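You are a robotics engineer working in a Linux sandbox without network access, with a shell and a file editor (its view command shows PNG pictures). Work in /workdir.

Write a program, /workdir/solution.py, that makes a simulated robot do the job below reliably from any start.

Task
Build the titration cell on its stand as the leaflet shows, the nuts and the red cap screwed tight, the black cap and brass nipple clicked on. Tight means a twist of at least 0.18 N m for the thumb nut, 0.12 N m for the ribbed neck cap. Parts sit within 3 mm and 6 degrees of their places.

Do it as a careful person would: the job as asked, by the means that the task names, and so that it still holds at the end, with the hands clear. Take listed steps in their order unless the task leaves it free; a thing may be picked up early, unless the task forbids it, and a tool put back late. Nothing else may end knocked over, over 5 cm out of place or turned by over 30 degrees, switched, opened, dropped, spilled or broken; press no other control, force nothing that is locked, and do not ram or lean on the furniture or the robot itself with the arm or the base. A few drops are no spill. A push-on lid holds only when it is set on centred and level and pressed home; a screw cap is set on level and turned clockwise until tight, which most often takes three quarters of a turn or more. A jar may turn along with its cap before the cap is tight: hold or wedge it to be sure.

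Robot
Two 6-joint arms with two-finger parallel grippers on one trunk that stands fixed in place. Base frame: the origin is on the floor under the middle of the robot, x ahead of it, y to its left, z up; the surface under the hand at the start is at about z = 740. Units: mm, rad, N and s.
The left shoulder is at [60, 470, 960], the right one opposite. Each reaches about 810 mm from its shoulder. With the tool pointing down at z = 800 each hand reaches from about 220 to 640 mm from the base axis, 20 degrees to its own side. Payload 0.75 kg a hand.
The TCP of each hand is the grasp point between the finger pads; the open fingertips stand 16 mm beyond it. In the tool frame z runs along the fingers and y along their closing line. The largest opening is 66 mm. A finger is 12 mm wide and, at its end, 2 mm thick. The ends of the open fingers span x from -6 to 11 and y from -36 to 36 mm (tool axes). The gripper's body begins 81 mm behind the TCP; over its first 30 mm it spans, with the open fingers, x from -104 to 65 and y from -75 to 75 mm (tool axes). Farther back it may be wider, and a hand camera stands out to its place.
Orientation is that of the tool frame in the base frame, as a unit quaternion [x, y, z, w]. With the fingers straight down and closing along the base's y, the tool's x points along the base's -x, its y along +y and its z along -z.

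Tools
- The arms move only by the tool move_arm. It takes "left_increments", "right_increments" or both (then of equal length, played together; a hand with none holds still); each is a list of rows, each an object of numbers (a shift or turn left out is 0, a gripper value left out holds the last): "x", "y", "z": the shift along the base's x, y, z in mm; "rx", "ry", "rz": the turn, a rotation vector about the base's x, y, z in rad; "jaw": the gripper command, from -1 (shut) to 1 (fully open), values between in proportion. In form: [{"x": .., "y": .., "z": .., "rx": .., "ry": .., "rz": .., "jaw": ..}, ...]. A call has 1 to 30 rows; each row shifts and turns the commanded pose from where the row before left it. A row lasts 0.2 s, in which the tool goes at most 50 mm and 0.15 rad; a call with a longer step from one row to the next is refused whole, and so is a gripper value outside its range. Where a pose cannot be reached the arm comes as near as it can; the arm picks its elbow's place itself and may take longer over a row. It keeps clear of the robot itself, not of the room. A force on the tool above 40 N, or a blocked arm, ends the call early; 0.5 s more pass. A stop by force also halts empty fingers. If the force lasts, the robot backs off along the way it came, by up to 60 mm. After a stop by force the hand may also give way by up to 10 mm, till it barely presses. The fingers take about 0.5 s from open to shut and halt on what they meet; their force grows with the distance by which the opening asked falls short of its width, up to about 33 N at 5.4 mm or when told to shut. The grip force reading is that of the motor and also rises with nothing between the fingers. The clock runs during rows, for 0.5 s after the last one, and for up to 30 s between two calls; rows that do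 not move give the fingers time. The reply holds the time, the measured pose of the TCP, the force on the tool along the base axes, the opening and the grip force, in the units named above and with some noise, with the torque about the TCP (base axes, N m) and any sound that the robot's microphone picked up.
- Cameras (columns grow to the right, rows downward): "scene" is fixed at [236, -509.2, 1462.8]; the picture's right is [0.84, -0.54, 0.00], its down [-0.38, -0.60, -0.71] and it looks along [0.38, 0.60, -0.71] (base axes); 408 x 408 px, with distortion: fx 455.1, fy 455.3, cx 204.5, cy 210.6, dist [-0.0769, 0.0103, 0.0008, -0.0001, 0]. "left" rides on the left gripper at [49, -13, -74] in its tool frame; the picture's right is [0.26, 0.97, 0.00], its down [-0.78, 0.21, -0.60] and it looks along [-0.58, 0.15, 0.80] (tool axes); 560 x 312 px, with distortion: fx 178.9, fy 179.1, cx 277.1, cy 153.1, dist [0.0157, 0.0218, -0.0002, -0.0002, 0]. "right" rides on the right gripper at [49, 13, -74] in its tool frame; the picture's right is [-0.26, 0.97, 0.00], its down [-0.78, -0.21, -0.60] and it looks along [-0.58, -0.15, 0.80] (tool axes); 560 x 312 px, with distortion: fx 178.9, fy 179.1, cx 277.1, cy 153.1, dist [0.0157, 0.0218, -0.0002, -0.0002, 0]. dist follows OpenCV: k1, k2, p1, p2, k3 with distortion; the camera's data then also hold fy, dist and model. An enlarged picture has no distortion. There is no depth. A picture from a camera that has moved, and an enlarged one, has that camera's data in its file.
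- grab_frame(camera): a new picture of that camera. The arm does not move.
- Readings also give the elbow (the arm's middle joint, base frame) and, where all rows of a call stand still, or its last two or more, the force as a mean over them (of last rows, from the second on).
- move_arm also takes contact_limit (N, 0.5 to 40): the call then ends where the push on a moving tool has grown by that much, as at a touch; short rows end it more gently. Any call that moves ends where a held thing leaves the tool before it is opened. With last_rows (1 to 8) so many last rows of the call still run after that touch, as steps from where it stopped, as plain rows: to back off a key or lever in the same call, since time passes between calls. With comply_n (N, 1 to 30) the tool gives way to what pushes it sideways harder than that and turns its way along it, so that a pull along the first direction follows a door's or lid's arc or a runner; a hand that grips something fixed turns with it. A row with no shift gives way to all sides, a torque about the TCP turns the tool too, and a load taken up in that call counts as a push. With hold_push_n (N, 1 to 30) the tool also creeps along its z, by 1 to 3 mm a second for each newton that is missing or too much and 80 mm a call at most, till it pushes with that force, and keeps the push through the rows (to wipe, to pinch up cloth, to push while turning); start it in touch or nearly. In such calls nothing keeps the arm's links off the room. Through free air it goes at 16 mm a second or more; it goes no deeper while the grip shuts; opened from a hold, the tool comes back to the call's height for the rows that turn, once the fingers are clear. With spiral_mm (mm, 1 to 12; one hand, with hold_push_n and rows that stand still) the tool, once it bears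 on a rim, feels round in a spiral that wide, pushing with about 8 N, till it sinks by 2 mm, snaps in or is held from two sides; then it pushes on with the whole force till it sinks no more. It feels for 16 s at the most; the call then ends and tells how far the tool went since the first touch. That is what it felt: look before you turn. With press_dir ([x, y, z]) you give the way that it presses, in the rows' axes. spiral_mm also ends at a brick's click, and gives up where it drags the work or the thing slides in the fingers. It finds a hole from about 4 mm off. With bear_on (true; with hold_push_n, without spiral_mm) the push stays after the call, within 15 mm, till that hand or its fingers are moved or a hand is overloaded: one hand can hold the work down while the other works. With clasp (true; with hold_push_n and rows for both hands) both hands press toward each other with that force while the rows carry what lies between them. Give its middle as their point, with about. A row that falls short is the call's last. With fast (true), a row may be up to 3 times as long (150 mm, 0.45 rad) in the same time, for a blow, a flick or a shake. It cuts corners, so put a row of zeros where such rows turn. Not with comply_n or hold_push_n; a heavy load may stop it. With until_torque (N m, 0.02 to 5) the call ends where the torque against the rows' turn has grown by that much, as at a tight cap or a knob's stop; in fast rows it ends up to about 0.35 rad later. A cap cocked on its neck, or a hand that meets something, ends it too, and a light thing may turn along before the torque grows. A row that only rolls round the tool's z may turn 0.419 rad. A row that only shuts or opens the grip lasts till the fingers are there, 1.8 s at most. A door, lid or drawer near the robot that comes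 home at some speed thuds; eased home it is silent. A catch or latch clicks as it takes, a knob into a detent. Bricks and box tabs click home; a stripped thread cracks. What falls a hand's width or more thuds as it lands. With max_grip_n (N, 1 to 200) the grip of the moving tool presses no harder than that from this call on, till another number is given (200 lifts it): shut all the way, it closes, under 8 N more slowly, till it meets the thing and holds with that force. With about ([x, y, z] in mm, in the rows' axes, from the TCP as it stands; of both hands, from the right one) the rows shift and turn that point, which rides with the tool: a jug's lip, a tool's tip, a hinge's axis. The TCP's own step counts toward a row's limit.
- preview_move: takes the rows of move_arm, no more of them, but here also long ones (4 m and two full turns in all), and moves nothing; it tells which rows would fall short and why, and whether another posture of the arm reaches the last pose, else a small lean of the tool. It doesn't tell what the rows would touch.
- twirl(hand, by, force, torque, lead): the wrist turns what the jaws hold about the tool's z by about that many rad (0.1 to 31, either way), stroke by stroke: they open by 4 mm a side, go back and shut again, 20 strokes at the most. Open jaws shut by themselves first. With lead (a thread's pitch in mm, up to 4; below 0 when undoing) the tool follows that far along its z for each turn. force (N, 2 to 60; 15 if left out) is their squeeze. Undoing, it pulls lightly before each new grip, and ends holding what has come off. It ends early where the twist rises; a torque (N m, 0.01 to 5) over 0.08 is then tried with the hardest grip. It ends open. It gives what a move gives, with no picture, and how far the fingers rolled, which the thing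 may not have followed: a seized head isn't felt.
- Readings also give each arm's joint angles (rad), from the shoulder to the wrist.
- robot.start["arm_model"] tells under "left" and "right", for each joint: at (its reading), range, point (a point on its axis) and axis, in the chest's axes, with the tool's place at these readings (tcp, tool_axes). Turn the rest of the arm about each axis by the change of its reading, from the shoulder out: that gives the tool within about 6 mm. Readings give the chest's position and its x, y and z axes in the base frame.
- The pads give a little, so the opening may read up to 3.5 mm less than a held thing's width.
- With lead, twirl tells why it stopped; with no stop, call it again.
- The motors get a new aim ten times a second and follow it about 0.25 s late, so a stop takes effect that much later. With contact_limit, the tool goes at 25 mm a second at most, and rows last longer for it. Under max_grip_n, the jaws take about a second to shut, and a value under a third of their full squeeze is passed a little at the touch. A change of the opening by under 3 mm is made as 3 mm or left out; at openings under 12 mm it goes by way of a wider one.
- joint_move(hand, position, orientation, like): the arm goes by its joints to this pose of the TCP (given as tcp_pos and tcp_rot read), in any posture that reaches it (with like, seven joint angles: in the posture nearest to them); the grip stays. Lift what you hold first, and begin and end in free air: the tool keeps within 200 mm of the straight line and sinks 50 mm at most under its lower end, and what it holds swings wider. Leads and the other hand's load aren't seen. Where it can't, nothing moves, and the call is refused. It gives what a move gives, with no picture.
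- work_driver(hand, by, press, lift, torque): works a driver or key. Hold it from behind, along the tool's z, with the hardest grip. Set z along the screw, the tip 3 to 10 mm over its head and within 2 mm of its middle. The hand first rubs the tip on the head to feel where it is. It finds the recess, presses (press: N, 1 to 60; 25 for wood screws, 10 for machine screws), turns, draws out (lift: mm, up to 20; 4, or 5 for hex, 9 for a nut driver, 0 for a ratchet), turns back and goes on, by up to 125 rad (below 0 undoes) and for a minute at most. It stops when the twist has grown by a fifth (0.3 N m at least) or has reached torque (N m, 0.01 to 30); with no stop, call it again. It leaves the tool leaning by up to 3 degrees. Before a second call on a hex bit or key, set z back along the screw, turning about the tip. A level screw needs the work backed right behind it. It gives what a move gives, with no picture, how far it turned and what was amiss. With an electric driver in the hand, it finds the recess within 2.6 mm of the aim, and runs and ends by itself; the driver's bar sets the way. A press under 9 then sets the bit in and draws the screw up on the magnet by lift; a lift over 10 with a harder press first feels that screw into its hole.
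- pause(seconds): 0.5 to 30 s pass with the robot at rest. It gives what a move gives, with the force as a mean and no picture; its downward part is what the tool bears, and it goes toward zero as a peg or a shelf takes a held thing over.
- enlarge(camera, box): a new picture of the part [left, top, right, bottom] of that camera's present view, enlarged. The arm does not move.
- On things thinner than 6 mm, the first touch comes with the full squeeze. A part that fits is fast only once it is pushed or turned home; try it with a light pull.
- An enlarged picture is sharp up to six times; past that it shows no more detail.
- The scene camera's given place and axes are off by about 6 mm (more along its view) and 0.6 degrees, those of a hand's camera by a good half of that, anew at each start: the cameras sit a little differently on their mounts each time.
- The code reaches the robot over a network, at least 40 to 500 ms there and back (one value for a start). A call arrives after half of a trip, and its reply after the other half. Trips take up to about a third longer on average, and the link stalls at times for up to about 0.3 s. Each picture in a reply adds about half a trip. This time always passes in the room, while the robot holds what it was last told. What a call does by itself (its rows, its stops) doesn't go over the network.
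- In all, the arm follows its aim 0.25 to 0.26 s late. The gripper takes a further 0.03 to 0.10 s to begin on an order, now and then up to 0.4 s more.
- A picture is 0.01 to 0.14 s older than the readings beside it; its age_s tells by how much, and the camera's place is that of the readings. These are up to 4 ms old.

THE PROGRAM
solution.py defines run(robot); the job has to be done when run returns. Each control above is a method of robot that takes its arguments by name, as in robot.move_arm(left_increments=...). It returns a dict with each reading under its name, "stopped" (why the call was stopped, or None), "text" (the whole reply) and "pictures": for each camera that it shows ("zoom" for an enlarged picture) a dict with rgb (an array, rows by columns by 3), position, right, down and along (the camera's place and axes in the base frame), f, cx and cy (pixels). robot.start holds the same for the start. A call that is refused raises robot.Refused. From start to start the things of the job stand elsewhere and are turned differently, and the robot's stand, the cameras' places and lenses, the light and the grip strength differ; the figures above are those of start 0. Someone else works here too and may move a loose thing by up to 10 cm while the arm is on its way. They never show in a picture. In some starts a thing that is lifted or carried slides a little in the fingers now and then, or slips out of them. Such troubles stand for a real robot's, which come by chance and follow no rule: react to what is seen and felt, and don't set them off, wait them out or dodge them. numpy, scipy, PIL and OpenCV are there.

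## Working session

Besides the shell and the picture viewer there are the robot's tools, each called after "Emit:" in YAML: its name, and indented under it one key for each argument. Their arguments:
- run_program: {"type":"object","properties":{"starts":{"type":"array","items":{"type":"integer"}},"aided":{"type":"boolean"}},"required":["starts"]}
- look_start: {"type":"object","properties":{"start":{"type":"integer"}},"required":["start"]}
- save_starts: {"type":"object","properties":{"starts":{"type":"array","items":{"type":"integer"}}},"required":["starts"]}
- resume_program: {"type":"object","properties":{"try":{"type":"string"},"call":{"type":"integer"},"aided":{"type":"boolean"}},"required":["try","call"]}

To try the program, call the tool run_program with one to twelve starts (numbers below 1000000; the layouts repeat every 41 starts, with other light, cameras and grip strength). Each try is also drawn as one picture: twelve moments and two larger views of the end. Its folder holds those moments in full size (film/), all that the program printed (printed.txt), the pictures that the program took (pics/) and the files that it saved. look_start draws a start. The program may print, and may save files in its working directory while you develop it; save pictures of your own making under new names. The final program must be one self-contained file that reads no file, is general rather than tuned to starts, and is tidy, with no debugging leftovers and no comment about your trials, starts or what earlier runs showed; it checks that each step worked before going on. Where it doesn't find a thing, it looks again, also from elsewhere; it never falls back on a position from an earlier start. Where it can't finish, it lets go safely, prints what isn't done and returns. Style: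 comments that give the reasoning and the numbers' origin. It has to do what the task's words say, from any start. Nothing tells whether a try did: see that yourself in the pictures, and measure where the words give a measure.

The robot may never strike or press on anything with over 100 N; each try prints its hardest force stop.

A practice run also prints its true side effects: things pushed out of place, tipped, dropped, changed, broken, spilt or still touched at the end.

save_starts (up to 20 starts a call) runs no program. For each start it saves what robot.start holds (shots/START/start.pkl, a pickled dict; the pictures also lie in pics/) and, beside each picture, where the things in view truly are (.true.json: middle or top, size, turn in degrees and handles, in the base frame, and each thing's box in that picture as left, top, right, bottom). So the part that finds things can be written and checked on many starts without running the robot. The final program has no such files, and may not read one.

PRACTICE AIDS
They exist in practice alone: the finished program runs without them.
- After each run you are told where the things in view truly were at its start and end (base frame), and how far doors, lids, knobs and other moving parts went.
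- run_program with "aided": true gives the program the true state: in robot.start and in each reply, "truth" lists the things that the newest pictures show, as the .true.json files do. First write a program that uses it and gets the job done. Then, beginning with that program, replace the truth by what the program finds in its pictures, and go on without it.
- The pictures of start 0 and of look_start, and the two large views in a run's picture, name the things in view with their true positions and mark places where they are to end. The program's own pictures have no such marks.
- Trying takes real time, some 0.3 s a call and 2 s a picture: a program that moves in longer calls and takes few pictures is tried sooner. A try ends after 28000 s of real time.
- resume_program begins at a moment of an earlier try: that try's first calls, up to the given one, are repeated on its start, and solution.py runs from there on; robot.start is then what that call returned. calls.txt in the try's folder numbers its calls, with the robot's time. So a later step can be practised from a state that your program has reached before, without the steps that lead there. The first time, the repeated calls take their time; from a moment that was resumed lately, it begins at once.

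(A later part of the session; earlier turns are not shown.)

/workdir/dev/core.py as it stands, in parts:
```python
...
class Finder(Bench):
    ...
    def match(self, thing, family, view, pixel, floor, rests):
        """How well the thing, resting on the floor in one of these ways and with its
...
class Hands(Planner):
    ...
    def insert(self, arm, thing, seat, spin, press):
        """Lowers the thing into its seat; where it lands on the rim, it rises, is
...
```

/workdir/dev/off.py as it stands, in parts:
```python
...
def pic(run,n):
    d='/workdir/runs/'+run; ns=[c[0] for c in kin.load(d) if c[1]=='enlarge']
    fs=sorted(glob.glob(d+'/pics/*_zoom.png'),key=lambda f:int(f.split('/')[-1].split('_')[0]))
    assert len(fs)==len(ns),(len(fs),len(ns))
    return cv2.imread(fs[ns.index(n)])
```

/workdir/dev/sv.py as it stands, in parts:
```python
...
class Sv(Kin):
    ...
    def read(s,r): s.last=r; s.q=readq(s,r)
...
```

```bash
cd /workdir; cat src/50_vision.py; cat dev/harness.py dev/off.py dev/sub.py dev/sm.py
```

```text
# ----------------------------------------------------------------------------
# Seeing: the outlines of known solids are laid on the edges of a picture.
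# ----------------------------------------------------------------------------

# An edge counts by half where the colour changes by this much to a pixel,
# which is about three times the cameras' grain after smoothing.
EDGE = 4.0
# A hand's camera aims along this line above its picture's middle, clear of the fingers.
SIGHT = unit([0, -0.45, 1])
# The corners of the part of the bench that the hands can work on.
BENCH = (230, -330), (790, 560)


class Camera(Frame):
    def __init__(self, robot, belief, name, arms, arm=None):
        picture = robot.start["pictures"][name]
        p, R = self.given(picture)
        # The spreads are the task's figures for how the mounts differ.
        spread = [6, 6, 8, 0.01, 0.01, 0.01]
        if arm:
            p0, R0, _, _ = arm.chain(arm.q)
            p, R, spread = (p - p0) @ R0, R0.T @ R, [3, 3, 3, 0.006, 0.006, 0.006]
        super().__init__(belief, arm, p, R, spread)
        self.robot, self.name, self.arms, self.mount = robot, name, arms, (p, R)
        self.lens = picture["f"], np.array([picture["cx"], picture["cy"]]), picture["dist"][:2]
        self.size = np.array(picture["rgb"].shape[1::-1])

    @staticmethod
    def given(picture):
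        axes = np.array([picture["right"], picture["down"], picture["along"]]).T
        return np.array(picture["position"], float), Rotation.from_matrix(axes).as_matrix()

    def pixels(self, P, pose=None):
        """Where points lie in the whole, distorted picture."""
        (p, R), (f, centre, (k1, k2)) = pose or self.pose(), self.lens
        X = (P - p) @ R
        x = np.clip(X[..., :2] / np.maximum(X[..., 2:], 1), -3, 3)
        rr = np.minimum((x * x).sum(-1, keepdims=True), 3)
        return f * x * (1 + k1 * rr + k2 * rr * rr) + centre

    def shoot(self, P=None, margin=0.0):
        """A view enlarged round the points and a margin (mm), or else the whole."""
        low, high = np.zeros(2), self.size.astype(float)
        if P is not None:
            u = np.clip(self.pixels(P), 0, self.size)
            extra = margin * self.lens[0] / norm(P.mean(0) - self.pose()[0])
            # Beyond six times a picture shows no more.
            half = self.size * np.clip(((np.ptp(u, axis=0) + 2 * extra) / self.size).max(), 1 / 6, 1) / 2
            middle = np.clip((u.min(0) + u.max(0)) / 2, half, self.size - half)
            low, high = np.maximum(middle - half, 0), np.minimum(middle + half, self.size)
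        picture = self.robot.enlarge(camera=self.name, box=[*low.tolist(), *high.tolist()])["pictures"]["zoom"]
        if self.parent:
            # The arm may have crept since it was read; the picture tells by how much.
            p, R = self.given(picture)
            R = R @ self.mount[1].T
            self.parent.q = self.parent.sharpened(self.parent.q, p - R @ self.mount[0], R)
        return View(self, picture)


class View:
    """An undistorted picture."""

    def __init__(self, camera, picture):
        self.camera, self.f = camera, picture["f"]
        self.centre = np.array([picture["cx"], picture["cy"]])
        self.image = cv2.GaussianBlur(picture["rgb"].astype(np.float32), (0, 0), 0.8)
        self.size = np.array(self.image.shape[1::-1])
        self.hands = [body for arm in camera.arms for body in arm.bodies()[:2 if arm is camera.parent else None]]
        self.maps = None
        self.refresh()

    def refresh(self):
        self.eye, self.axes = self.camera.pose()

    def project(self, P):
        X = (P - self.eye) @ self.axes
        return self.f * X[..., :2] / np.maximum(X[..., 2:], 1e-3) + self.centre

    def hit(self, u, z):
        """Where the sight lines through pixels come down to the height z."""
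        rays = (u - self.centre) / self.f @ self.axes.T[:2] + self.axes[:, 2]
        return self.eye + rays * ((z - self.eye[2]) / np.minimum(rays[..., 2], -0.1))[..., None]

    def scale(self):
        """Pixels to a mm on the bench."""
        return self.f / norm(self.hit(self.size / 2, TABLE) - self.eye)

    def inside(self, u, margin=3):
        return ((u > margin) & (u < self.size - 1 - margin)).all(-1)

    def across(self, P, T):
        """The direction, in the picture, across edges with these tangents."""
        return unit(self.project(P + 0.05 * T) - self.project(P))[..., ::-1] * [1, -1]

    def rates(self, P, n, about):
        """How a shift, and a turn round `about`, move the points along n (px)."""
        X = (P - self.eye) @ self.axes
        g = (np.c_[n, -(n * X[:, :2]).sum(1) / X[:, 2]] * self.f / X[:, 2:]) @ self.axes.T
        return np.c_[g, np.cross(P - about, g)]

    def outline(self, body, blockers, margin=3):
        """Those edge points of a body that the camera can see, 6 px apart."""
        P, T, N = body.edges(self.eye, max(6 * norm(body.middle - self.eye) / self.f, 0.8))
        seen = np.flatnonzero(self.inside(self.project(P), margin))
        # Tested a hair off the surface, and toward the eye where one solid meets another.
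        test = P + 0.05 * N + 0.8 * unit(self.eye - P)
        for blocker in [body] + blockers:
            seen = seen[~blocker.hides(self.eye, test[seen])]
        return P[seen], T[seen]

    def peaks(self, u, n, reach):
        """Offsets and strengths (0 to 1) of the edges crossed by short lines along n."""
        s = np.arange(-reach - 2, reach + 3, dtype=np.float32)
        profile = 0
        for k in (-2.5, 0, 2.5):
            at = ((u + k * n[:, ::-1] * [1, -1])[:, None] + s[:, None] * n[:, None]).astype(np.float32)
            profile = profile + cv2.remap(self.image, at[..., 0], at[..., 1], cv2.INTER_LINEAR,
                                          borderMode=cv2.BORDER_REPLICATE)
        slope = norm(profile[:, 2:] - profile[:, :-2]) / 6
        a, b, c = slope[:, :-2], slope[:, 1:-1], slope[:, 2:]
        top = (b >= a) & (b > c) & (b > 0.3 * EDGE)
        offsets = s[2:-2] + np.where(top, 0.5 * (a - c) / np.minimum(a - 2 * b + c, -1e-6), 0)
        return offsets, np.where(top, b * b / (b * b + EDGE ** 2), 0)

    def edge_maps(self):
        """At half size, for each of 12 directions: how much an edge stands out there."""
        if self.maps is None:
            small = cv2.resize(self.image, None, fx=0.5, fy=0.5, interpolation=cv2.INTER_AREA)
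            gx, gy = (cv2.Sobel(small, cv2.CV_32F, *d) / 16 for d in ((1, 0), (0, 1)))
            xx, xy, yy = (gx * gx).sum(2), (gx * gy).sum(2), (gy * gy).sum(2)
            total, maps = xx + yy + 1e-6, []
            for angle in np.arange(12) * np.pi / 6:
                along = np.clip(((xx - yy) * np.cos(angle) + 2 * xy * np.sin(angle)) / total, 0, 1)
                m = (along ** 3 * total / (total + EDGE ** 2)).astype(np.float32)
                m = cv2.GaussianBlur(cv2.dilate(m, np.ones((2, 2))), (0, 0), 1.0)
                maps.append(m - 0.7 * cv2.blur(m, (15, 15)))
            self.maps = np.array(maps)
        return self.maps

    def tints(self):
        """Red and blue against green, and brightness (of less weight: it goes with
        the light), as logarithms of their ratios to the bench top. That takes out
        the camera's cast; the top is the pale thing that fills most of a view."""
        ratios = np.log((self.image + 10) / (np.percentile(self.image, 70, (0, 1)) + 10))
        return ratios @ np.array([[1, -1, 0], [0, -1, 1], [0.133, 0.133, 0.133]], np.float32).T

    def blobs(self, colour, radius, blockers, shelves):
        """Patches about so wide that have this colour or, with no colour given, any edges:
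        their strength, their pixel and the height of the top that they lie on. That is the
        bench's or a shelf's (a body and a block of it); other blockers are left out."""
        if colour is None:
            mask = self.edge_maps().max(0).clip(0)
        else:
            mask = (norm(self.tints()[::2, ::2] - colour) < 0.45 * norm(colour)).astype(np.float32)
        v, u = 2 * np.mgrid[0:mask.shape[0]:2, 0:mask.shape[1]:2]
        pixels, floor = np.c_[u.ravel(), v.ravel()], np.full(u.size, TABLE)
        for body, block in shelves:
            top = body.p[2] + block.middle[2] + block.half[2]
            floor[(block.distance(body.local(self.hit(pixels, top))) < 1) & (floor < top)] = top
        P = self.hit(pixels, floor + 1.5)
        taken = ((P[:, :2] < BENCH[0]) | (P[:, :2] > BENCH[1])).any(1)
        for blocker in blockers:
            taken |= blocker.hides(self.eye, P)
        floor, square = floor.reshape(u.shape), np.ones((3, 3))
        taken = cv2.dilate(taken.reshape(u.shape).astype(np.uint8), square) | (
            cv2.morphologyEx(floor, cv2.MORPH_GRADIENT, square) > 1)
        mask = mask * (1 - cv2.resize(taken, mask.shape[::-1]))
        size = radius * self.scale() / 2
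        inner, outer = (cv2.GaussianBlur(mask, (0, 0), k * size, borderType=cv2.BORDER_CONSTANT) for k in (0.7, 1.6))
        strength = inner - outer
        tops = np.argwhere((strength == cv2.dilate(strength, np.ones((7, 7)))) & (strength > 0.015))
        return [(strength[y, x], 2.0 * np.array([x, y]), floor[y // 2, x // 2]) for y, x in tops]

    def shifts(self, P, T, reach, count):
        """The best few shifts (px) of an outline, each with its score."""
        maps, half, skip = self.edge_maps(), int(reach / 2) + 1, max(1, len(P) // 250)
        P, T = P[::skip], T[::skip]
        directions = np.round(bearing(self.across(P, T).T) / np.pi * 12).astype(int) % 12
        score = np.zeros((2 * half + 1, 2 * half + 1), np.float32)
        for (x, y), d in zip(np.round((self.project(P) - 0.5) / 2).astype(int) - half, directions):
            x0, y0 = max(x, 0), max(y, 0)
            part = maps[d, y0:max(y + 2 * half + 1, 0), x0:max(x + 2 * half + 1, 0)]
            score[y0 - y:y0 - y + part.shape[0], x0 - x:x0 - x + part.shape[1]] += part
        best = []
        for _ in range(count):
            y, x = np.unravel_index(score.argmax(), score.shape)
            best.append((score[y, x] / len(P), 2.0 * np.array([x - half, y - half])))
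            score[max(y - 3, 0):y + 4, max(x - 3, 0):x + 4] = -np.inf
        return best


class Fit:
    """Moves things, as far as what is known allows, onto the edges of one view."""

    def __init__(self, view, things, blockers):
        self.view, self.things, self.blockers = view, things, blockers
        self.bodies = [thing.body() for thing in things]
        self.A = np.vstack([thing.jacobian(body.middle) - view.camera.jacobian(body.middle)
                            for thing, body in zip(things, self.bodies)])
        # The models are a little off too: by 0.06 mm, and 0.2 % in size, hence in depth.
        self.prior = self.A @ things[0].belief.cov @ self.A.T
        for i, body in enumerate(self.bodies):
            ray = 0.002 * (body.middle - view.eye)
            self.prior[6 * i:6 * i + 6, 6 * i:6 * i + 6] += (
                np.diag([0.06] * 3 + [0.1 / body.size] * 3) ** 2 + np.pad(np.outer(ray, ray), (0, 3)))
        self.twist, self.information, self.support, self.count = None, None, None, None

    def outlines(self, twist, margin=3):
        bodies = [b.moved(x, b.middle) for b, x in zip(self.bodies, twist.reshape(-1, 6))]
        return [self.view.outline(b, [o for o in bodies if o is not b] + self.blockers, margin)
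                for b in bodies]

    def starts(self, count):
        """First guesses: where a search finds the first thing and those that go with it."""
        view, middle, size = self.view, self.bodies[0].middle, len(self.prior)
        together = [i for i, thing in enumerate(self.things) if thing.rides_on(self.things[0])]
        outlines = self.outlines(np.zeros(size), -100)
        P, T = (np.vstack(a) for a in zip(*[outlines[i] for i in together]))
        if len(P) < 8:
            return [np.zeros(size)]
        # What is uncertain splits into shifts of the outline, which are searched
        # all at once, and changes of its shape, which are tried one by one.
        G = np.pad(view.rates(np.array([P.mean(0)] * 2), np.eye(2), middle), ((0, 0), (0, size - 6)))
        spread = G @ self.prior @ G.T
        gain = np.linalg.solve(spread, G @ self.prior).T
        reach = 3 * np.sqrt(np.linalg.eigvalsh(spread)[1])
        values, vectors = np.linalg.eigh(self.prior - gain @ G @ self.prior)
        root = vectors * np.sqrt(np.maximum(values, 0))
        _, change, modes = np.linalg.svd(view.rates(P, view.across(P, T), middle) @ root[:6] / len(P) ** 0.5, False)
        levels = [np.linspace(-1, 1, 2 * n + 1) * 2.4 * n / (n + 0.5) for n in np.minimum(
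            (change[:3] / 2.2).astype(int), (5, 2, 1))]
        found = []
        for level in itertools.product(*levels):
            twist = root @ modes[:3].T @ level
            if norm(level) < 2.7:
                outlines = self.outlines(twist, -reach / 2)
                P, T = (np.vstack(a) for a in zip(*[outlines[i] for i in together]))
                for score, shift in view.shifts(P, T, reach + 2, count) if len(P) > 7 else ():
                    found.append((score, twist + gain @ shift))
        found.sort(key=lambda f: -f[0])
        return [twist for _, twist in found[:count]] or [np.zeros(size)]

    def refine(self, twist, blurs):
        """Each point is drawn to the edges near it, `near` shrinking from round to round."""
        view, stiffness, size = self.view, np.linalg.inv(self.prior), len(self.prior)
        for blur in blurs:
            outlines = self.outlines(twist)
            owner = np.concatenate([np.full(len(P), i) for i, (P, _) in enumerate(outlines)])
            count = np.bincount(owner, minlength=len(outlines))
            if len(owner) < 8:
                return twist, np.zeros((size, size)), 0.0 * count, count
            P, T = (np.vstack(a) for a in zip(*outlines))
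            n, J, step = view.across(P, T), np.zeros((len(P), size)), np.zeros(size)
            offsets, strengths = view.peaks(view.project(P), n, int(3 * blur) + 2)
            for i, body in enumerate(self.bodies):
                mine = owner == i
                J[mine, 6 * i:6 * i + 6] = view.rates(P[mine], n[mine], body.middle + twist[6 * i:6 * i + 3])
            for _ in range(6):
                pull = strengths * np.exp(-0.5 * ((offsets - (J @ step)[:, None]) / blur) ** 2)
                total = pull.sum(1)
                weight = total / (total + 0.25)
                # Neighbouring points err together, so each counts for a quarter.
                weighted = J.T * weight / (4 * blur ** 2)
                information = weighted @ J
                step = np.linalg.solve(information + stiffness,
                                       weighted @ ((pull * offsets).sum(1) / (total + 1e-9)) - stiffness @ twist)
            twist = twist + step
        return twist, information, np.bincount(owner, weight, len(count)) / np.maximum(count, 1), count

    def run(self, count=3):
        def merit(result):
            twist, _, support, points = result
            return support @ points / (points.sum() + 10) - 0.002 * twist @ np.linalg.solve(self.prior, twist)

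        self.twist, self.information, self.support, self.count = max(
            (self.refine(twist, (5, 2.5, 1.4, 0.9)) for twist in self.starts(count)), key=merit)
        return self

    def accept(self):
        self.things[0].belief.update(self.A, self.prior, self.twist, self.information)
import sys,pickle,os,time
sys.path.insert(0,'/workdir/dev')
import core
from core import *
from kin import Log,truth
np.set_printoptions(precision=1,suppress=True,linewidth=200)
def fmt(a): return '%.2f'%a if isinstance(a,(float,np.floating)) else str(a)
def overlay(view,fit,label):
    sc=1.25; im=cv2.resize(view.image.clip(0,255).astype(np.uint8),None,fx=sc,fy=sc,interpolation=cv2.INTER_CUBIC)
    for (P,T),col in zip(fit.outlines(fit.twist),[(255,0,255)]+[(0,255,0)]*30):
        for u in view.project(P): cv2.circle(im,tuple(np.round(((u+.5)*sc-.5)*16).astype(int)),12,col,-1,cv2.LINE_AA,4)
    cv2.putText(im,label,(3,im.shape[0]-6),0,.5,(255,255,0),1,cv2.LINE_AA); return im
class Dev:
    nfit=0
    def log(s,*a):
        with open('log.txt','a') as f: print('%d'%s.robot.n,*map(fmt,a),file=f)
    def save(s,name):
        r=s.robot; objs=[s,s.scene,*s.arms,*[a.camera for a in s.arms]]
        for o in objs: o.robot=None
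        pickle.dump(s,open('state_%s.pkl'%name,'wb'))
        for o in objs: o.robot=r
        s.log('SAVED',name,'call',r.n)
def restore(path,robot,n=0):
    s=pickle.load(open(path,'rb')); r=Log(robot); r.n=n
    for o in [s,s.scene,*s.arms,*[a.camera for a in s.arms]]: o.robot=r
    for a in s.arms:
        if a.side+'_tcp_pos' in robot.start: a.note(robot.start)
    return s
_run=Fit.run
def run(f,*a,**k):
    t=time.time(); _run(f,*a,**k); r=f.view.camera.robot; Dev.nfit+=1; os.makedirs('fits',exist_ok=True)
    label='%d.%d %s %s %s %s'%(r.n,Dev.nfit,f.view.camera.name,f.things[0].name,' '.join('%.2f'%x for x in f.support[:4]),f.count[:4])
    cv2.imwrite('fits/%04d_%03d.jpg'%(r.n,Dev.nfit),overlay(f.view,f,label)[...,::-1])
    with open('log.txt','a') as o: print(label,'d',f.twist[:3],f.twist[3:6]/DEG,'%.2fs'%(time.time()-t),file=o)
    return f
Fit.run=run

_call=Arm.call
def call(a,name,**k):
    r=_call(a,name,**k)
    if a.aim is not None and not r['stopped']:
        with open('loads.txt','a') as f: print(a.sign,*a.aim.round(5),*a.q.round(5),*r[a.side+'_ft_force'],*r[a.side+'_torque'],file=f)
    for l in r['text'].split('\n'):
        if not l.startswith(('left_','right_','chest','time_s','left joints','right joints')):
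            with open('log.txt','a') as f: print(a.robot.n,'TEXT',l,file=f)
    return r
Arm.call=call
from go import *
class Null:
    start={}; Refused=OSError
def load(run,name):
    os.chdir('/tmp')
    d=glob.glob('/workdir/runs/%s'%run)[0]
    g=restore(d+'/state_%s.pkl'%name,Null())
    kinds={'stand':STAND,'tray':TRAY,'rack':RACK,'leaflet':LEAFLET,**LOOSE,**{k:v[0] for k,v in {**POCKETS,**HOLES}.items()}}
    for k,t in g.named.items(): t.kind=kinds[k]
    homes(g)
    g.log=lambda *a:print(*map(fmt,a))
    return g
import kin
def pic(run,n):
    d='/workdir/runs/'+run; ns=[c[0] for c in kin.load(d) if c[1]=='enlarge']
    fs=sorted(glob.glob(d+'/pics/*_zoom.png'),key=lambda f:int(f.split('/')[-1].split('_')[0]))
    assert len(fs)==len(ns),(len(fs),len(ns))
    return cv2.imread(fs[ns.index(n)])
def sub(p,*pairs):
    p='/workdir/'+p; s=open(p).read()
    for a,b in pairs:
        assert s.count(a)==1,(p,a,s.count(a)); s=s.replace(a,b)
    open(p,'w').write(s)
import sys,glob,re
for d in sorted(glob.glob('/workdir/runs/%s*'%sys.argv[1]),key=lambda d:(d.split('/')[-1][:3],int(d.split('start')[-1]))):
    last=None; out=[]; notes=[]; tw=[]; plan=None
    for l in open(d+'/log.txt'):
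        w=l.split()
        if not w: continue
        if 'SAVED' in l and '_over' not in l and w[2]!='lost':
            n=int(w[0]); c=n-(last or n); last=n
            usual={'first_nut':105,'second_nut':105,'red_cap':85,'nipple':70,'black_cap':70,'stir_bar':75}.get(w[2],52)
            if c>usual or notes: out.append('%s@%d(%d)%s'%(w[2],n,c,' '+'; '.join(notes) if notes else ''))
            notes=[]
        elif re.search(r' (AGAIN|LOST|FAILED|NOTE)',l): notes.append(' '.join(w)[:70].replace(' Traceback (most recent call last):',''))
        elif 'SEATED bar' in l: notes.append(l.split('SEATED')[1].strip())
        elif ' twist ' in l: tw.append(w[2])
        elif ' turned ' in l and tw: notes.append('T'+str(max(tw))+'/%d'%len(tw)); tw=[]
        elif 'TEXT' in l and not re.search('torque grew|heard: snap$|stops so far',l.strip()): notes.append(' '.join(w)[:70]) if sum('TEXT' in x for x in notes)<2 else None
        elif ' plan ' in l and (l.count('(')!=1 or '(-' in l): notes.append(' '.join(w[1:]).replace("'",'').replace(', ',','))
    print(d.split('/')[-1],' | '.join(out))
```

```bash
cd /workdir; python3 dev/sm.py 046 | cut -c1-900; grep -n "SAVED septum call" runs/046_start19/log.txt; awk '/SAVED septum call/{f=1} f' runs/046_start19/log.txt | grep -v "sink\|lower" | head -70 | cut -c1-170
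```

```text
046_start1 stir_bar@262(59) plan stir bar (0,right,57) (2,left,90); bar [-1.1  0.1  7.5] -0.55 | first_nut@434(110) T0.43/12 | second_nut@551(117) T0.40/17 | septum@621(70) | red_cap@692(71) T0.35/6 | third_sleeve@1038(268) 910 LOST third sleeve it does not go into its place
046_start4 stir_bar@264(58) plan stir bar (0,right,51) (2,left,90); bar [0.9 0.4 7.5] -1.05 | first_nut@430(104) T0.38/11 | second_nut@530(100) T0.41/9 | red_cap@644(77) T0.32/7 | third_sleeve@782(69) 726 LOST third sleeve the right hand cannot reach its goal; plan third sleeve (11,right,33) (1,right,35) | gas_inlet@916(53)
046_start14 first_spacer@143(53) | stir_bar@273(57) plan stir bar (0,right,46) (1,left,90); bar [-2.4  0.2  7.5] -0.74 | first_nut@449(107) T0.45/10 | second_nut@554(105) T0.37/14 | red_cap@659(64) T0.41/2 | first_sleeve@718(59) 670 LOST first sleeve the right hand cannot reach its goal; plan first sleeve (11,right,56) (7,left,0) | second_sleeve@781(63) 732 LOST second sleeve the right hand cannot reach its goal; plan second sleeve (11,right,39) (7,left,0) | third_sleeve@844(63) 794 LOST third sleeve the right hand cannot reach its goal; plan third sleeve (11,right,38) (7,left,0)
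046_start15 stir_bar@261(59) plan stir bar (0,right,51) (2,left,90); bar [-0.4  0.1  7.5] 0.37 | first_nut@443(115) T0.38/13 | second_nut@682(239) 543 TEXT stopped in row 1 (left hand): the held thing left the tool; t; T0.21/94; 627 LOST second nut the fingers missed it; T0.37/11 | red_cap@836(117) 787 TEXT stopped in row 1 (left hand): the held thing left the tool; t; T0.16/21; 807 LOST red cap the fingers missed it; T0.38/2
046_start18 failed@214(0) 214 FAILED
046_start19 stir_bar@261(54) plan stir bar (-1,right,51) (0,left,90); bar [-2.6  0.3  7.5] 0.09 | gasket@321(60) 291 AGAIN gasket | first_nut@453(101) T0.36/10 | second_nut@589(136) T0.41/14 | failed@864(245) T0.35/7; 704 TEXT stopped in row 1 (left hand): the held thing left the tool; t; T0.29/26; 728 LOST red cap the fingers missed it; 864 FAILED
046_start43 stir_bar@292(55) plan stir bar (0,right,51) (2,left,90); bar [-0.3  1.1  7.5] -3.47 | first_nut@469(107) T0.38/13 | second_nut@581(112) T0.43/17 | red_cap@695(69) T0.27/6 | first_sleeve@778(83)
046_start44 stir_bar@262(62) plan stir bar (0,right,51) (2,left,90); bar [ 0.9 -0.2  7.5] -0.22 | head@354(57) 311 TEXT stopped in row 5 (left hand): the held thing left the tool; t; 312 LOST head it slipped out of the left hand | first_nut@458(104) T0.37/9 | second_nut@571(113) T0.43/14 | red_cap@683(62) T0.40/2 | third_sleeve@921(175) 877 LOST third sleeve it does not go into its place
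561:619 SAVED septum call 619
619 SAVED septum call 619
619 plan red cap (12, 'left', 10)
622.208 left red cap 0.71 [176] d [ 0.1 -0.3  0.4] [ 0.3 -0.3 -0. ] 0.14s
624.209 left red cap 0.70 [174] d [0.1 0.2 0.2] [ 0.1 -0.1  0. ] 0.08s
630 grasped red cap 23.50 24.80 [ 1.5 -0.3  0.9] [-4.2  0.5  1.5]
631 lifted 23.50 [-1.6  0.3 -2.9]
635.210 right head 0.72 0.77 [367  13] d [-0.3  0.3 -0.2] [-0.   0.   0.2] 0.28s
635.211 right red cap 0.72 [79] d [ 0.2  0.6 -0.1] [-0.9 -0.1 -0. ] 0.17s
636.212 left head 0.73 0.74 [278  12] d [ 0.2 -0.2 -0.2] [-0.   0.   0.1] 0.27s
636.213 left red cap 0.70 [104] d [ 0.5 -0.7  0.4] [ 0.3 -0.1 -0. ] 0.09s
636 SAVED red_cap_over call 636
649.214 right red cap 0.72 0.71 0.74 [117 473  20] d [ 0.1  1.1 -0.3] [ 0.7  0.4 -0. ] 0.39s
650.215 left red cap 0.73 0.73 0.70 [161 395  41] d [-0.2 -1.   0.6] [-0.7 -0.7  0. ] 0.39s
650 SEATED red cap [0.  0.  4.5] 0.12
653.216 left red cap 0.72 0.74 [176 240] d [ 0.3 -0.3  0.1] [0.2 0.1 0. ] 0.32s
658 stroke 0 4.63 [-0.6  1.2 -1. ] [ 2.2 -3.6  0.6]
660   turned 23.50 2.69 False False
663.217 left red cap 0.24 [185] d [-1.2 -0.6  2.7] [-0.  -0.1  0. ] 0.09s
663 stroke 1 4.63 [-1.1  1.   1. ] [ 1.5 -2.2  0.1]
665   turned 23.50 2.69 False False
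668.218 left red cap 0.21 [182] d [-1.4 -0.7  0.8] [-0.  0.  0.] 0.11s
668 stroke 2 4.63 [-1.   0.   1.6] [ 3.7 -5.9  1.8]
670 TEXT stopped in row 8 (left hand): the torque grew by the amount asked; the commanded pose is now the measured one
672    twist 0.09 [ 0.3 -1.5  0.1] 22.50
673    twist 0.08 [-0.2 -0.1 -0.8] 22.20
676    twist 0.20 [-2.   3.9 -0. ] 21.80
677    twist 0.11 [-3.8  5.3 -0.7] 21.50
680    twist 0.24 [-0.5  1.5  0.2] 21.20
681    twist 0.12 [-2.7  4.5  2.4] 21.00
684    twist 0.35 [-5.5  9.7 -0.1] 20.80
684   turned 20.80 -0.08 True True
687.219 left red cap 0.27 [115] d [-0.3 -0.2  2. ] [ 0.1 -0.1  0. ] 0.09s
691 stroke 3 4.63 [-10.1   2.    6. ] [-3.2  2.8  2.9]
693 TEXT stopped in row 14 (left hand): the torque grew by the amount asked; the commanded pose is now the measured one
695    twist -0.05 [ 0.7 -0.5 -4.7] 15.80
698    twist 0.29 [-1.   1.8 -8.3] 15.80
699    twist -0.11 [ 3.  -3.7 -6. ] 14.20
700    twist 0.02 [ 4.6 -6.9 -4.2] 13.00
701    twist 0.05 [ 5.1 -8.7 -2.9] 12.00
702    twist 0.02 [-2.9  1.  -5. ] 10.50
703    twist 0.00 [5.  1.8 3.1] 1.20
704 TEXT stopped in row 1 (left hand): the held thing left the tool; the commanded pose is now the measured one
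705    twist 0.01 [ 0.8  0.1 -0.3] 0.00
706    twist 0.05 [ 4.1 -4.2  0.5] 0.00
707    twist 0.00 [-3.   4.8 -2. ] 0.00
708    twist 0.02 [ 1.1 -1.4 -0.6] 0.00
709    twist 0.01 [-1.5  1.8 -0.7] 0.00
710    twist 0.03 [ 2.9 -4.   0.7] 0.00
711    twist 0.05 [-0.7  1.5 -0.5] 0.00
712    twist -0.04 [-2.3  2.3 -0.8] 0.00
713    twist 0.00 [ 0.2 -1.7  0. ] 0.00
714    twist 0.01 [-0.7  1.6 -1.7] 0.00
715    twist -0.03 [-1.1  1.7 -1.7] 0.00
716    twist 0.01 [-3.2  5.2 -1.6] 0.00
717    twist -0.01 [ 2.8 -4.8  0.3] 0.00
718    twist 0.00 [ 1.3 -1.7  0.6] 0.00
719    twist -0.03 [ 1.3 -2.4 -0.1] 0.00
720    twist 0.03 [ 3.4 -4.9  0.9] 0.00
721    twist 0.00 [ 1.7 -2.6 -0.2] 0.00
722    twist -0.02 [ 3.6 -6.2  1.3] 0.00
723    twist 0.03 [ 0.7 -1.9 -1. ] 0.00
723   turned 0.00 2.88 True False
726.220 left red cap 0.12 [169] d [-0.1  0.2  8. ] [-0. -0.  0.] 0.18s
726 stroke 4 4.63 [-12.3   2.7  19.4] [-2.4 -1.6  1.5]
728 LOST red cap the fingers missed it
730.221 left stand 0.25 0.27 0.26 0.15 [214   2  35  12] d [ 7.1 -7.1 -0.1] [ 0.  -0.  -0.7] 1.11s
730 find stand 0.00 None
732.222 left stand 0.20 0.00 0.00 0.51 [157   3   0  23] d [  5.8 -13.5   1.1] [ 0.3 -0.4  4.8] 0.42s
732.223 left stand 0.22 0.00 0.47 0.00 [158   0  24   0] d [ -3.  -11.6  -0.1] [ 0.7  0.  -3.1] 0.52s
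732.224 left stand 0.11 0.00 0.00 0.48 [175   1   0  21] d [  3.2 -19.6   1. ] [0.4 0.6 1. ] 0.60s
```

```bash
cd /workdir; grep -n "cup" runs/046_start18/log.txt | grep "find\|blob" | awk '$2=="find" || $6>0.33' | head -50 | cut -c1-140; for d in runs/04[56]_*; do echo -n "$d "; grep "find cup" $d/log.txt | head -1; done; for d in runs/04[56]_*; do echo -n "$d "; grep -E "^[0-9]+\.[0-9]+ (left|right|scene) cup" $d/log.txt | awk '{printf "%s ",$4}' | rev | cut -c1-60 | rev; done
```

```text
142:76   blob cup 0.08 7 0.41 [583.4 103.8 740. ] 0.00
154:78   blob cup 0.06 0 0.44 [582.9 103.7 740. ] 0.00
159:78 find cup 0.44 [582.9 103.7 740. ]
161:80   blob cup 0.08 0 0.40 [583.7 103.6 740. ] 0.00
171:82   blob cup 0.06 0 0.41 [583.5 103.3 740. ] 0.00
176:82 find cup 0.41 [583.5 103.3 740. ]
178:84   blob cup 0.08 0 0.39 [583.  103.8 740. ] 0.00
190:86   blob cup 0.06 0 0.44 [583.2 103.9 740. ] 0.00
195:86 find cup 0.44 [583.2 103.9 740. ]
206:88 find cup 0.21 [374.7 -42.7 740. ]
217:91 find cup 0.16 [601.2 -31.5 740. ]
226:93 find cup 0.23 [ 485.7 -181.2  740. ]
239:96 find cup 0.20 [593.9 103.3 740. ]
250:98 find cup 0.27 [719.3 179.2 740. ]
256:100   blob cup 0.03 0 0.35 [347.3 230.6 740. ] 0.00
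260:100   blob cup 0.03 0 0.36 [346.8 230.9 740. ] 0.00
266:102   blob cup 0.03 0 0.38 [346.8 229.7 740. ] 0.00
268:102   blob cup 0.03 0 0.38 [346.7 229.7 740. ] 0.00
271:102 find cup 0.38 [346.7 229.7 740. ]
280:105 find cup 0.23 [715.8  59.2 740. ]
282:108   blob cup 0.07 0 0.36 [581.5 103.6 740. ] 0.00
294:110   blob cup 0.06 0 0.44 [582.7 104.  740. ] 0.00
299:110 find cup 0.44 [582.7 104.  740. ]
308:113 find cup 0.19 [ 465.3 -103.7  740. ]
315:115 find cup 0.24 [ 385.7 -248.   740. ]
322:117 find cup 0.21 [ 736.2 -167.4  740. ]
335:120 find cup 0.28 [486.  421.8 740. ]
342:122 find cup 0.29 [453.7 418.7 740. ]
351:124 find cup 0.16 [675.9 324.  740. ]
364:126 find cup 0.25 [440.5 -28.6 740. ]
375:128 find cup 0.26 [646.  -20.4 740. ]
388:130 find cup 0.30 [385.7  96.1 740. ]
397:133 find cup 0.19 [425.6 -35.  740. ]
410:135 find cup 0.24 [457.6 -81.8 740. ]
423:138 find cup 0.27 [433.8 331.3 740. ]
427:140   blob cup 0.05 0 0.44 [580.8 103.  740. ] 0.00
429:140   blob cup 0.05 0 0.44 [580.7 103.  740. ] 0.00
442:142 find cup 0.33 [588.6 100.3 740. ]
448:144   blob cup 0.03 0 0.36 [344.8 220.2 740. ] 0.00
450:144   blob cup 0.03 0 0.35 [344.2 219.9 740. ] 0.00
456:146   blob cup 0.03 0 0.37 [346.6 228.6 740. ] 0.00
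458:146   blob cup 0.03 0 0.36 [346.5 228.6 740. ] 0.00
461:146 find cup 0.37 [346.6 228.6 740. ]
474:149 find cup 0.19 [ 729.8 -162.2  740. ]
487:152 find cup 0.19 [704.9  71.  740. ]
498:155 find cup 0.15 [ 597.7 -241.7  740. ]
509:157 find cup 0.20 [ 496.3 -203.4  740. ]
520:159 find cup 0.23 [ 588.7 -235.1  740. ]
533:162 find cup 0.26 [465.1 402.8 740. ]
535:164   blob cup 0.03 0 0.35 [436.4 354.6 740. ] 0.00
runs/045_start0 72 find cup 0.59 [624.3 139.3 740. ]
runs/045_start13 72 find cup 0.58 [645.2 175.1 740. ]
runs/045_start14 68 find cup 0.60 [657.5 115.8 740. ]
runs/045_start15 67 find cup 0.57 [632.9 236.5 740. ]
runs/045_start16 73 find cup 0.52 [641.6 250.1 740. ]
runs/045_start17 74 find cup 0.47 [612.9 238.1 740. ]
runs/045_start18 78 find cup 0.44 [582.7 104.2 740. ]
runs/045_start4 72 find cup 0.59 [659.6 106.6 740. ]
runs/046_start1 76 find cup 0.55 [584.  148.9 740. ]
runs/046_start14 74 find cup 0.61 [657.6 117.5 740. ]
runs/046_start15 73 find cup 0.58 [632.6 238.9 740. ]
runs/046_start18 78 find cup 0.44 [582.9 103.7 740. ]
runs/046_start19 77 find cup 0.60 [614.3 232.1 740. ]
runs/046_start4 74 find cup 0.58 [660.  107.8 740. ]
runs/046_start43 76 find cup 0.57 [627.4 246.4 740. ]
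runs/046_start44 76 find cup 0.59 [644.8 222.7 740. ]
runs/045_start0 runs/045_start13 runs/045_start14 runs/045_start15 runs/045_start16 runs/045_start17 runs/045_start18 runs/045_start4 runs/046_start1 runs/046_start14 runs/046_start15 runs/046_start18 runs/046_start19 runs/046_start4 runs/046_start43 runs/046_start44 bash: rev: command not found
bash: rev: command not found
bash: rev: command not found
bash: rev: command not found
bash: rev: command not found
bash: rev: command not found
bash: rev: command not found
bash: rev: command not found
bash: rev: command not found
bash: rev: command not found
bash: rev: command not found
bash: rev: command not found
bash: rev: command not found
bash: rev: command not found
bash: rev: command not found
bash: rev: command not found
bash: rev: command not found
bash: rev: command not found
bash: rev: command not found
bash: rev: command not found
bash: rev: command not found
bash: rev: command not found
bash: rev: command not found
bash: rev: command not found
bash: rev: command not found
bash: rev: command not found
bash: rev: command not found
bash: rev: command not found
bash: rev: command not found
bash: rev: command not found
bash: rev: command not found
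bash: rev: command not found
```

```bash
cd /workdir; for d in runs/04[56]_*; do echo -n "$d "; awk '/SAVED stand call/{f=1} f' $d/log.txt | grep -E "^[0-9]+\.[0-9]+ (left|right|scene) cup" | awk '{printf "%s ",$4}'; echo; done; python3 - <<'E'
import glob,re,collections,numpy as np
S=collections.defaultdict(list)
for d in glob.glob('/workdir/runs/04[56]_*'):
    on=False
    for l in open(d+'/log.txt'):
        if 'SAVED stand call' in l: on=True
        m=re.match(r'\d+\.\d+ (left|right) ([a-z ]+) ([\d.]+)',l)
        if on and m and 'start19' not in d: S[re.sub('first |second |third ','',m[2])].append(float(m[3]))
for k,v in S.items(): print(k,len(v),np.percentile(v,[0,2,10,50]).round(2))
E
```

```text
runs/045_start0 0.61 0.63 0.64 0.60 0.61 0.65 0.65 0.60 0.63 0.54 
runs/045_start13 0.60 0.59 0.63 0.63 0.61 0.63 0.56 0.56 0.61 0.59 
runs/045_start14 0.64 0.62 0.59 0.61 0.60 0.66 
runs/045_start15 0.57 0.57 0.64 0.61 0.62 0.62 0.60 0.54 0.60 0.50 0.64 0.56 
runs/045_start16 0.51 0.51 0.55 0.60 0.53 0.61 0.58 0.53 0.55 0.44 
runs/045_start17 0.44 0.47 0.55 0.53 0.56 0.50 0.53 0.46 0.55 0.50 
runs/045_start18 0.41 0.42 0.58 0.53 0.61 0.50 
runs/045_start4 0.62 0.61 0.54 0.57 0.56 0.61 0.49 0.50 0.56 0.52 
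runs/046_start1 0.56 0.57 0.54 0.57 0.61 0.56 0.60 0.55 0.60 0.53 
runs/046_start14 0.64 0.62 0.61 0.57 0.61 0.67 0.64 0.57 0.60 0.53 
runs/046_start15 0.57 0.57 0.61 0.64 0.59 0.63 0.59 0.56 0.64 0.56 
runs/046_start18 
runs/046_start19 0.58 0.60 0.59 0.62 0.56 0.60 0.57 0.57 0.55 0.59 0.54 0.55 
runs/046_start4 0.63 0.61 0.52 0.58 0.55 0.61 0.51 0.50 0.52 0.54 
runs/046_start43 0.57 0.55 0.54 0.61 0.60 0.60 0.57 0.53 0.62 0.59 
runs/046_start44 0.59 0.55 0.56 0.58 0.55 0.61 0.53 0.56 0.57 0.55 
spacer 172 [0.52 0.53 0.57 0.65]
stand 226 [0.   0.18 0.25 0.66]
cup 134 [0.41 0.44 0.51 0.57]
stir bar 182 [0.   0.3  0.41 0.62]
gasket 78 [0.71 0.71 0.73 0.75]
head 460 [0.08 0.23 0.28 0.69]
nut 375 [0.1  0.24 0.6  0.65]
septum 111 [0.19 0.3  0.42 0.6 ]
red cap 152 [0.17 0.21 0.69 0.72]
sleeve 524 [0.   0.   0.35 0.61]
generator 80 [0.6  0.62 0.65 0.71]
indicator 82 [0.6  0.61 0.64 0.7 ]
gas inlet 90 [0.49 0.6  0.62 0.67]
nipple 88 [0.57 0.6  0.65 0.69]
black cap 78 [0.56 0.58 0.61 0.66]
bead tube 80 [0.39 0.47 0.53 0.63]
stopper 60 [0.36 0.39 0.46 0.58]
tray 1 [0.79 0.79 0.79 0.79]
```

```bash
cd /workdir; python3 - <<'E'
import sys; sys.path.insert(0,'dev')
import cv2,glob,numpy as np
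a=cv2.imread(glob.glob('runs/046_start18/fits/0078_*')[0]); 
from off import pic
b=pic('046_start18',78); c=pic('046_start17' if 0 else '045_start17',74)
cv2.imwrite('/tmp/m.png',np.vstack([cv2.resize(x,(840,468)) for x in (b,c)]))
E
```

```text
(no output)
```

View /tmp/m.png

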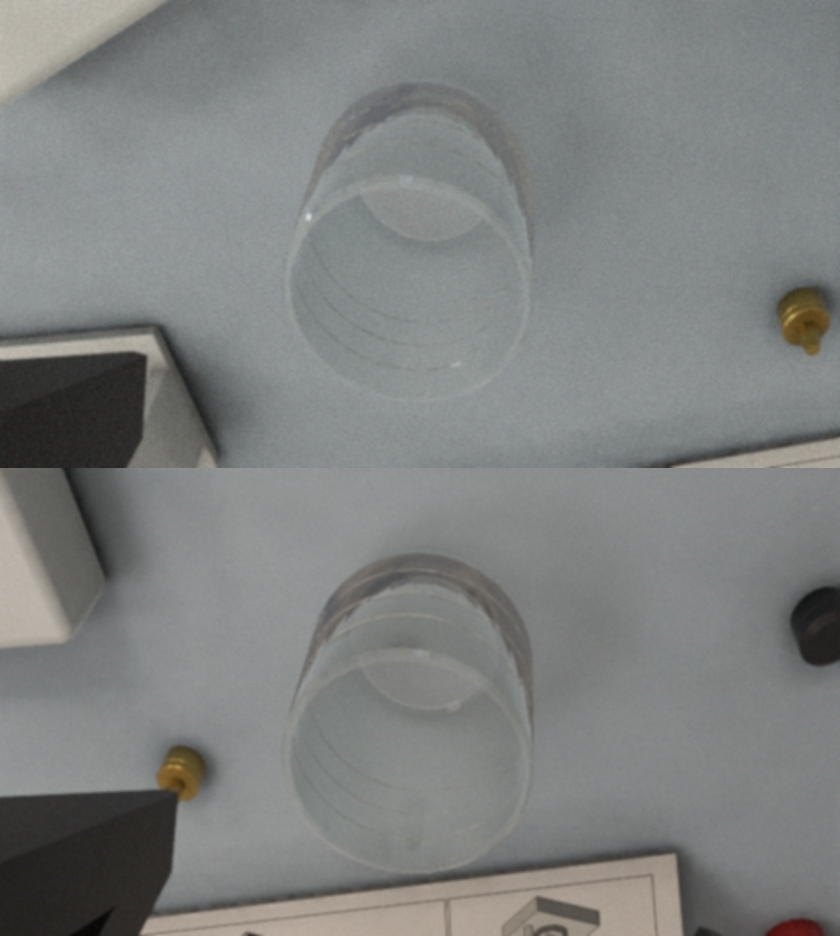

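```bash
cd /workdir; cat > dev/margins.py <<'E'
import glob,re,collections,sys,numpy as np
S=collections.defaultdict(list)
for d in glob.glob('/workdir/runs/%s_*'%sys.argv[1]):
    L=open(d+'/log.txt').read().split('\n'); on=False; fits=[]
    def flush(kind,names,how):
        v=[f for f in fits if f[0]==names]
        if v: S[(re.sub('first |second |third ','',names),kind)].append((how(x[1] for x in v),d.split('/')[-1],v[-1][2]))
    for l in L:
        if 'SAVED stand call' in l: on=True
        if not on: continue
        m=re.match(r'(\d+)\.\d+ (left|right) ([a-z ]+) ([\d.]+)',l)
        if m: fits.append((m[3],float(m[4]),m[1])); continue
        m=re.match(r'\d+ grasped ([a-z ]+) ',l)
        if m: fits=fits[-2:]; flush('expect',m[1],min); fits=[]
        m=re.match(r'\d+ SAVED (\w+)_over',l)
        if m: flush('held',m[1].replace('_',' '),max); fits=[]
        m=re.match(r'\d+ SEATED ([a-z ]+) ',l)
        if m: fits=fits[-2:]; flush('seated',m[1],max); fits=[]
for k,v in sorted(S.items()):
    v.sort()
    if v[0][0]<0.55: print(k,len(v),'median %.2f'%v[len(v)//2][0],v[:3])
E
python3 dev/margins.py '04[3-6]'
```

```text
('bead tube', 'expect') 15 median 0.58 [(0.49, '046_start4', '1016'), (0.53, '045_start17', '1101'), (0.55, '043_start8', '975')]
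('cup', 'expect') 25 median 0.57 [(0.41, '045_start18', '210'), (0.44, '045_start17', '201'), (0.49, '043_start3', '180')]
('gas inlet', 'expect') 17 median 0.67 [(0.49, '045_start16', '948'), (0.6, '043_start11', '820'), (0.62, '043_start8', '851')]
('septum', 'held') 20 median 0.55 [(0.42, '045_start16', '561'), (0.5, '045_start0', '601'), (0.5, '045_start4', '538')]
('spacer', 'expect') 50 median 0.58 [(0.49, '043_start5', '147'), (0.52, '045_start16', '132'), (0.52, '045_start17', '117')]
('stir bar', 'expect') 47 median 0.67 [(0.46, '043_start5', '247'), (0.55, '043_start12', '285'), (0.55, '043_start7', '303')]
('stopper', 'expect') 15 median 0.57 [(0.51, '045_start13', '1033'), (0.52, '043_start8', '1005'), (0.52, '045_start17', '1134')]
('stopper', 'held') 15 median 0.58 [(0.52, '045_start17', '1145'), (0.52, '046_start44', '1178'), (0.55, '046_start1', '1287')]
```

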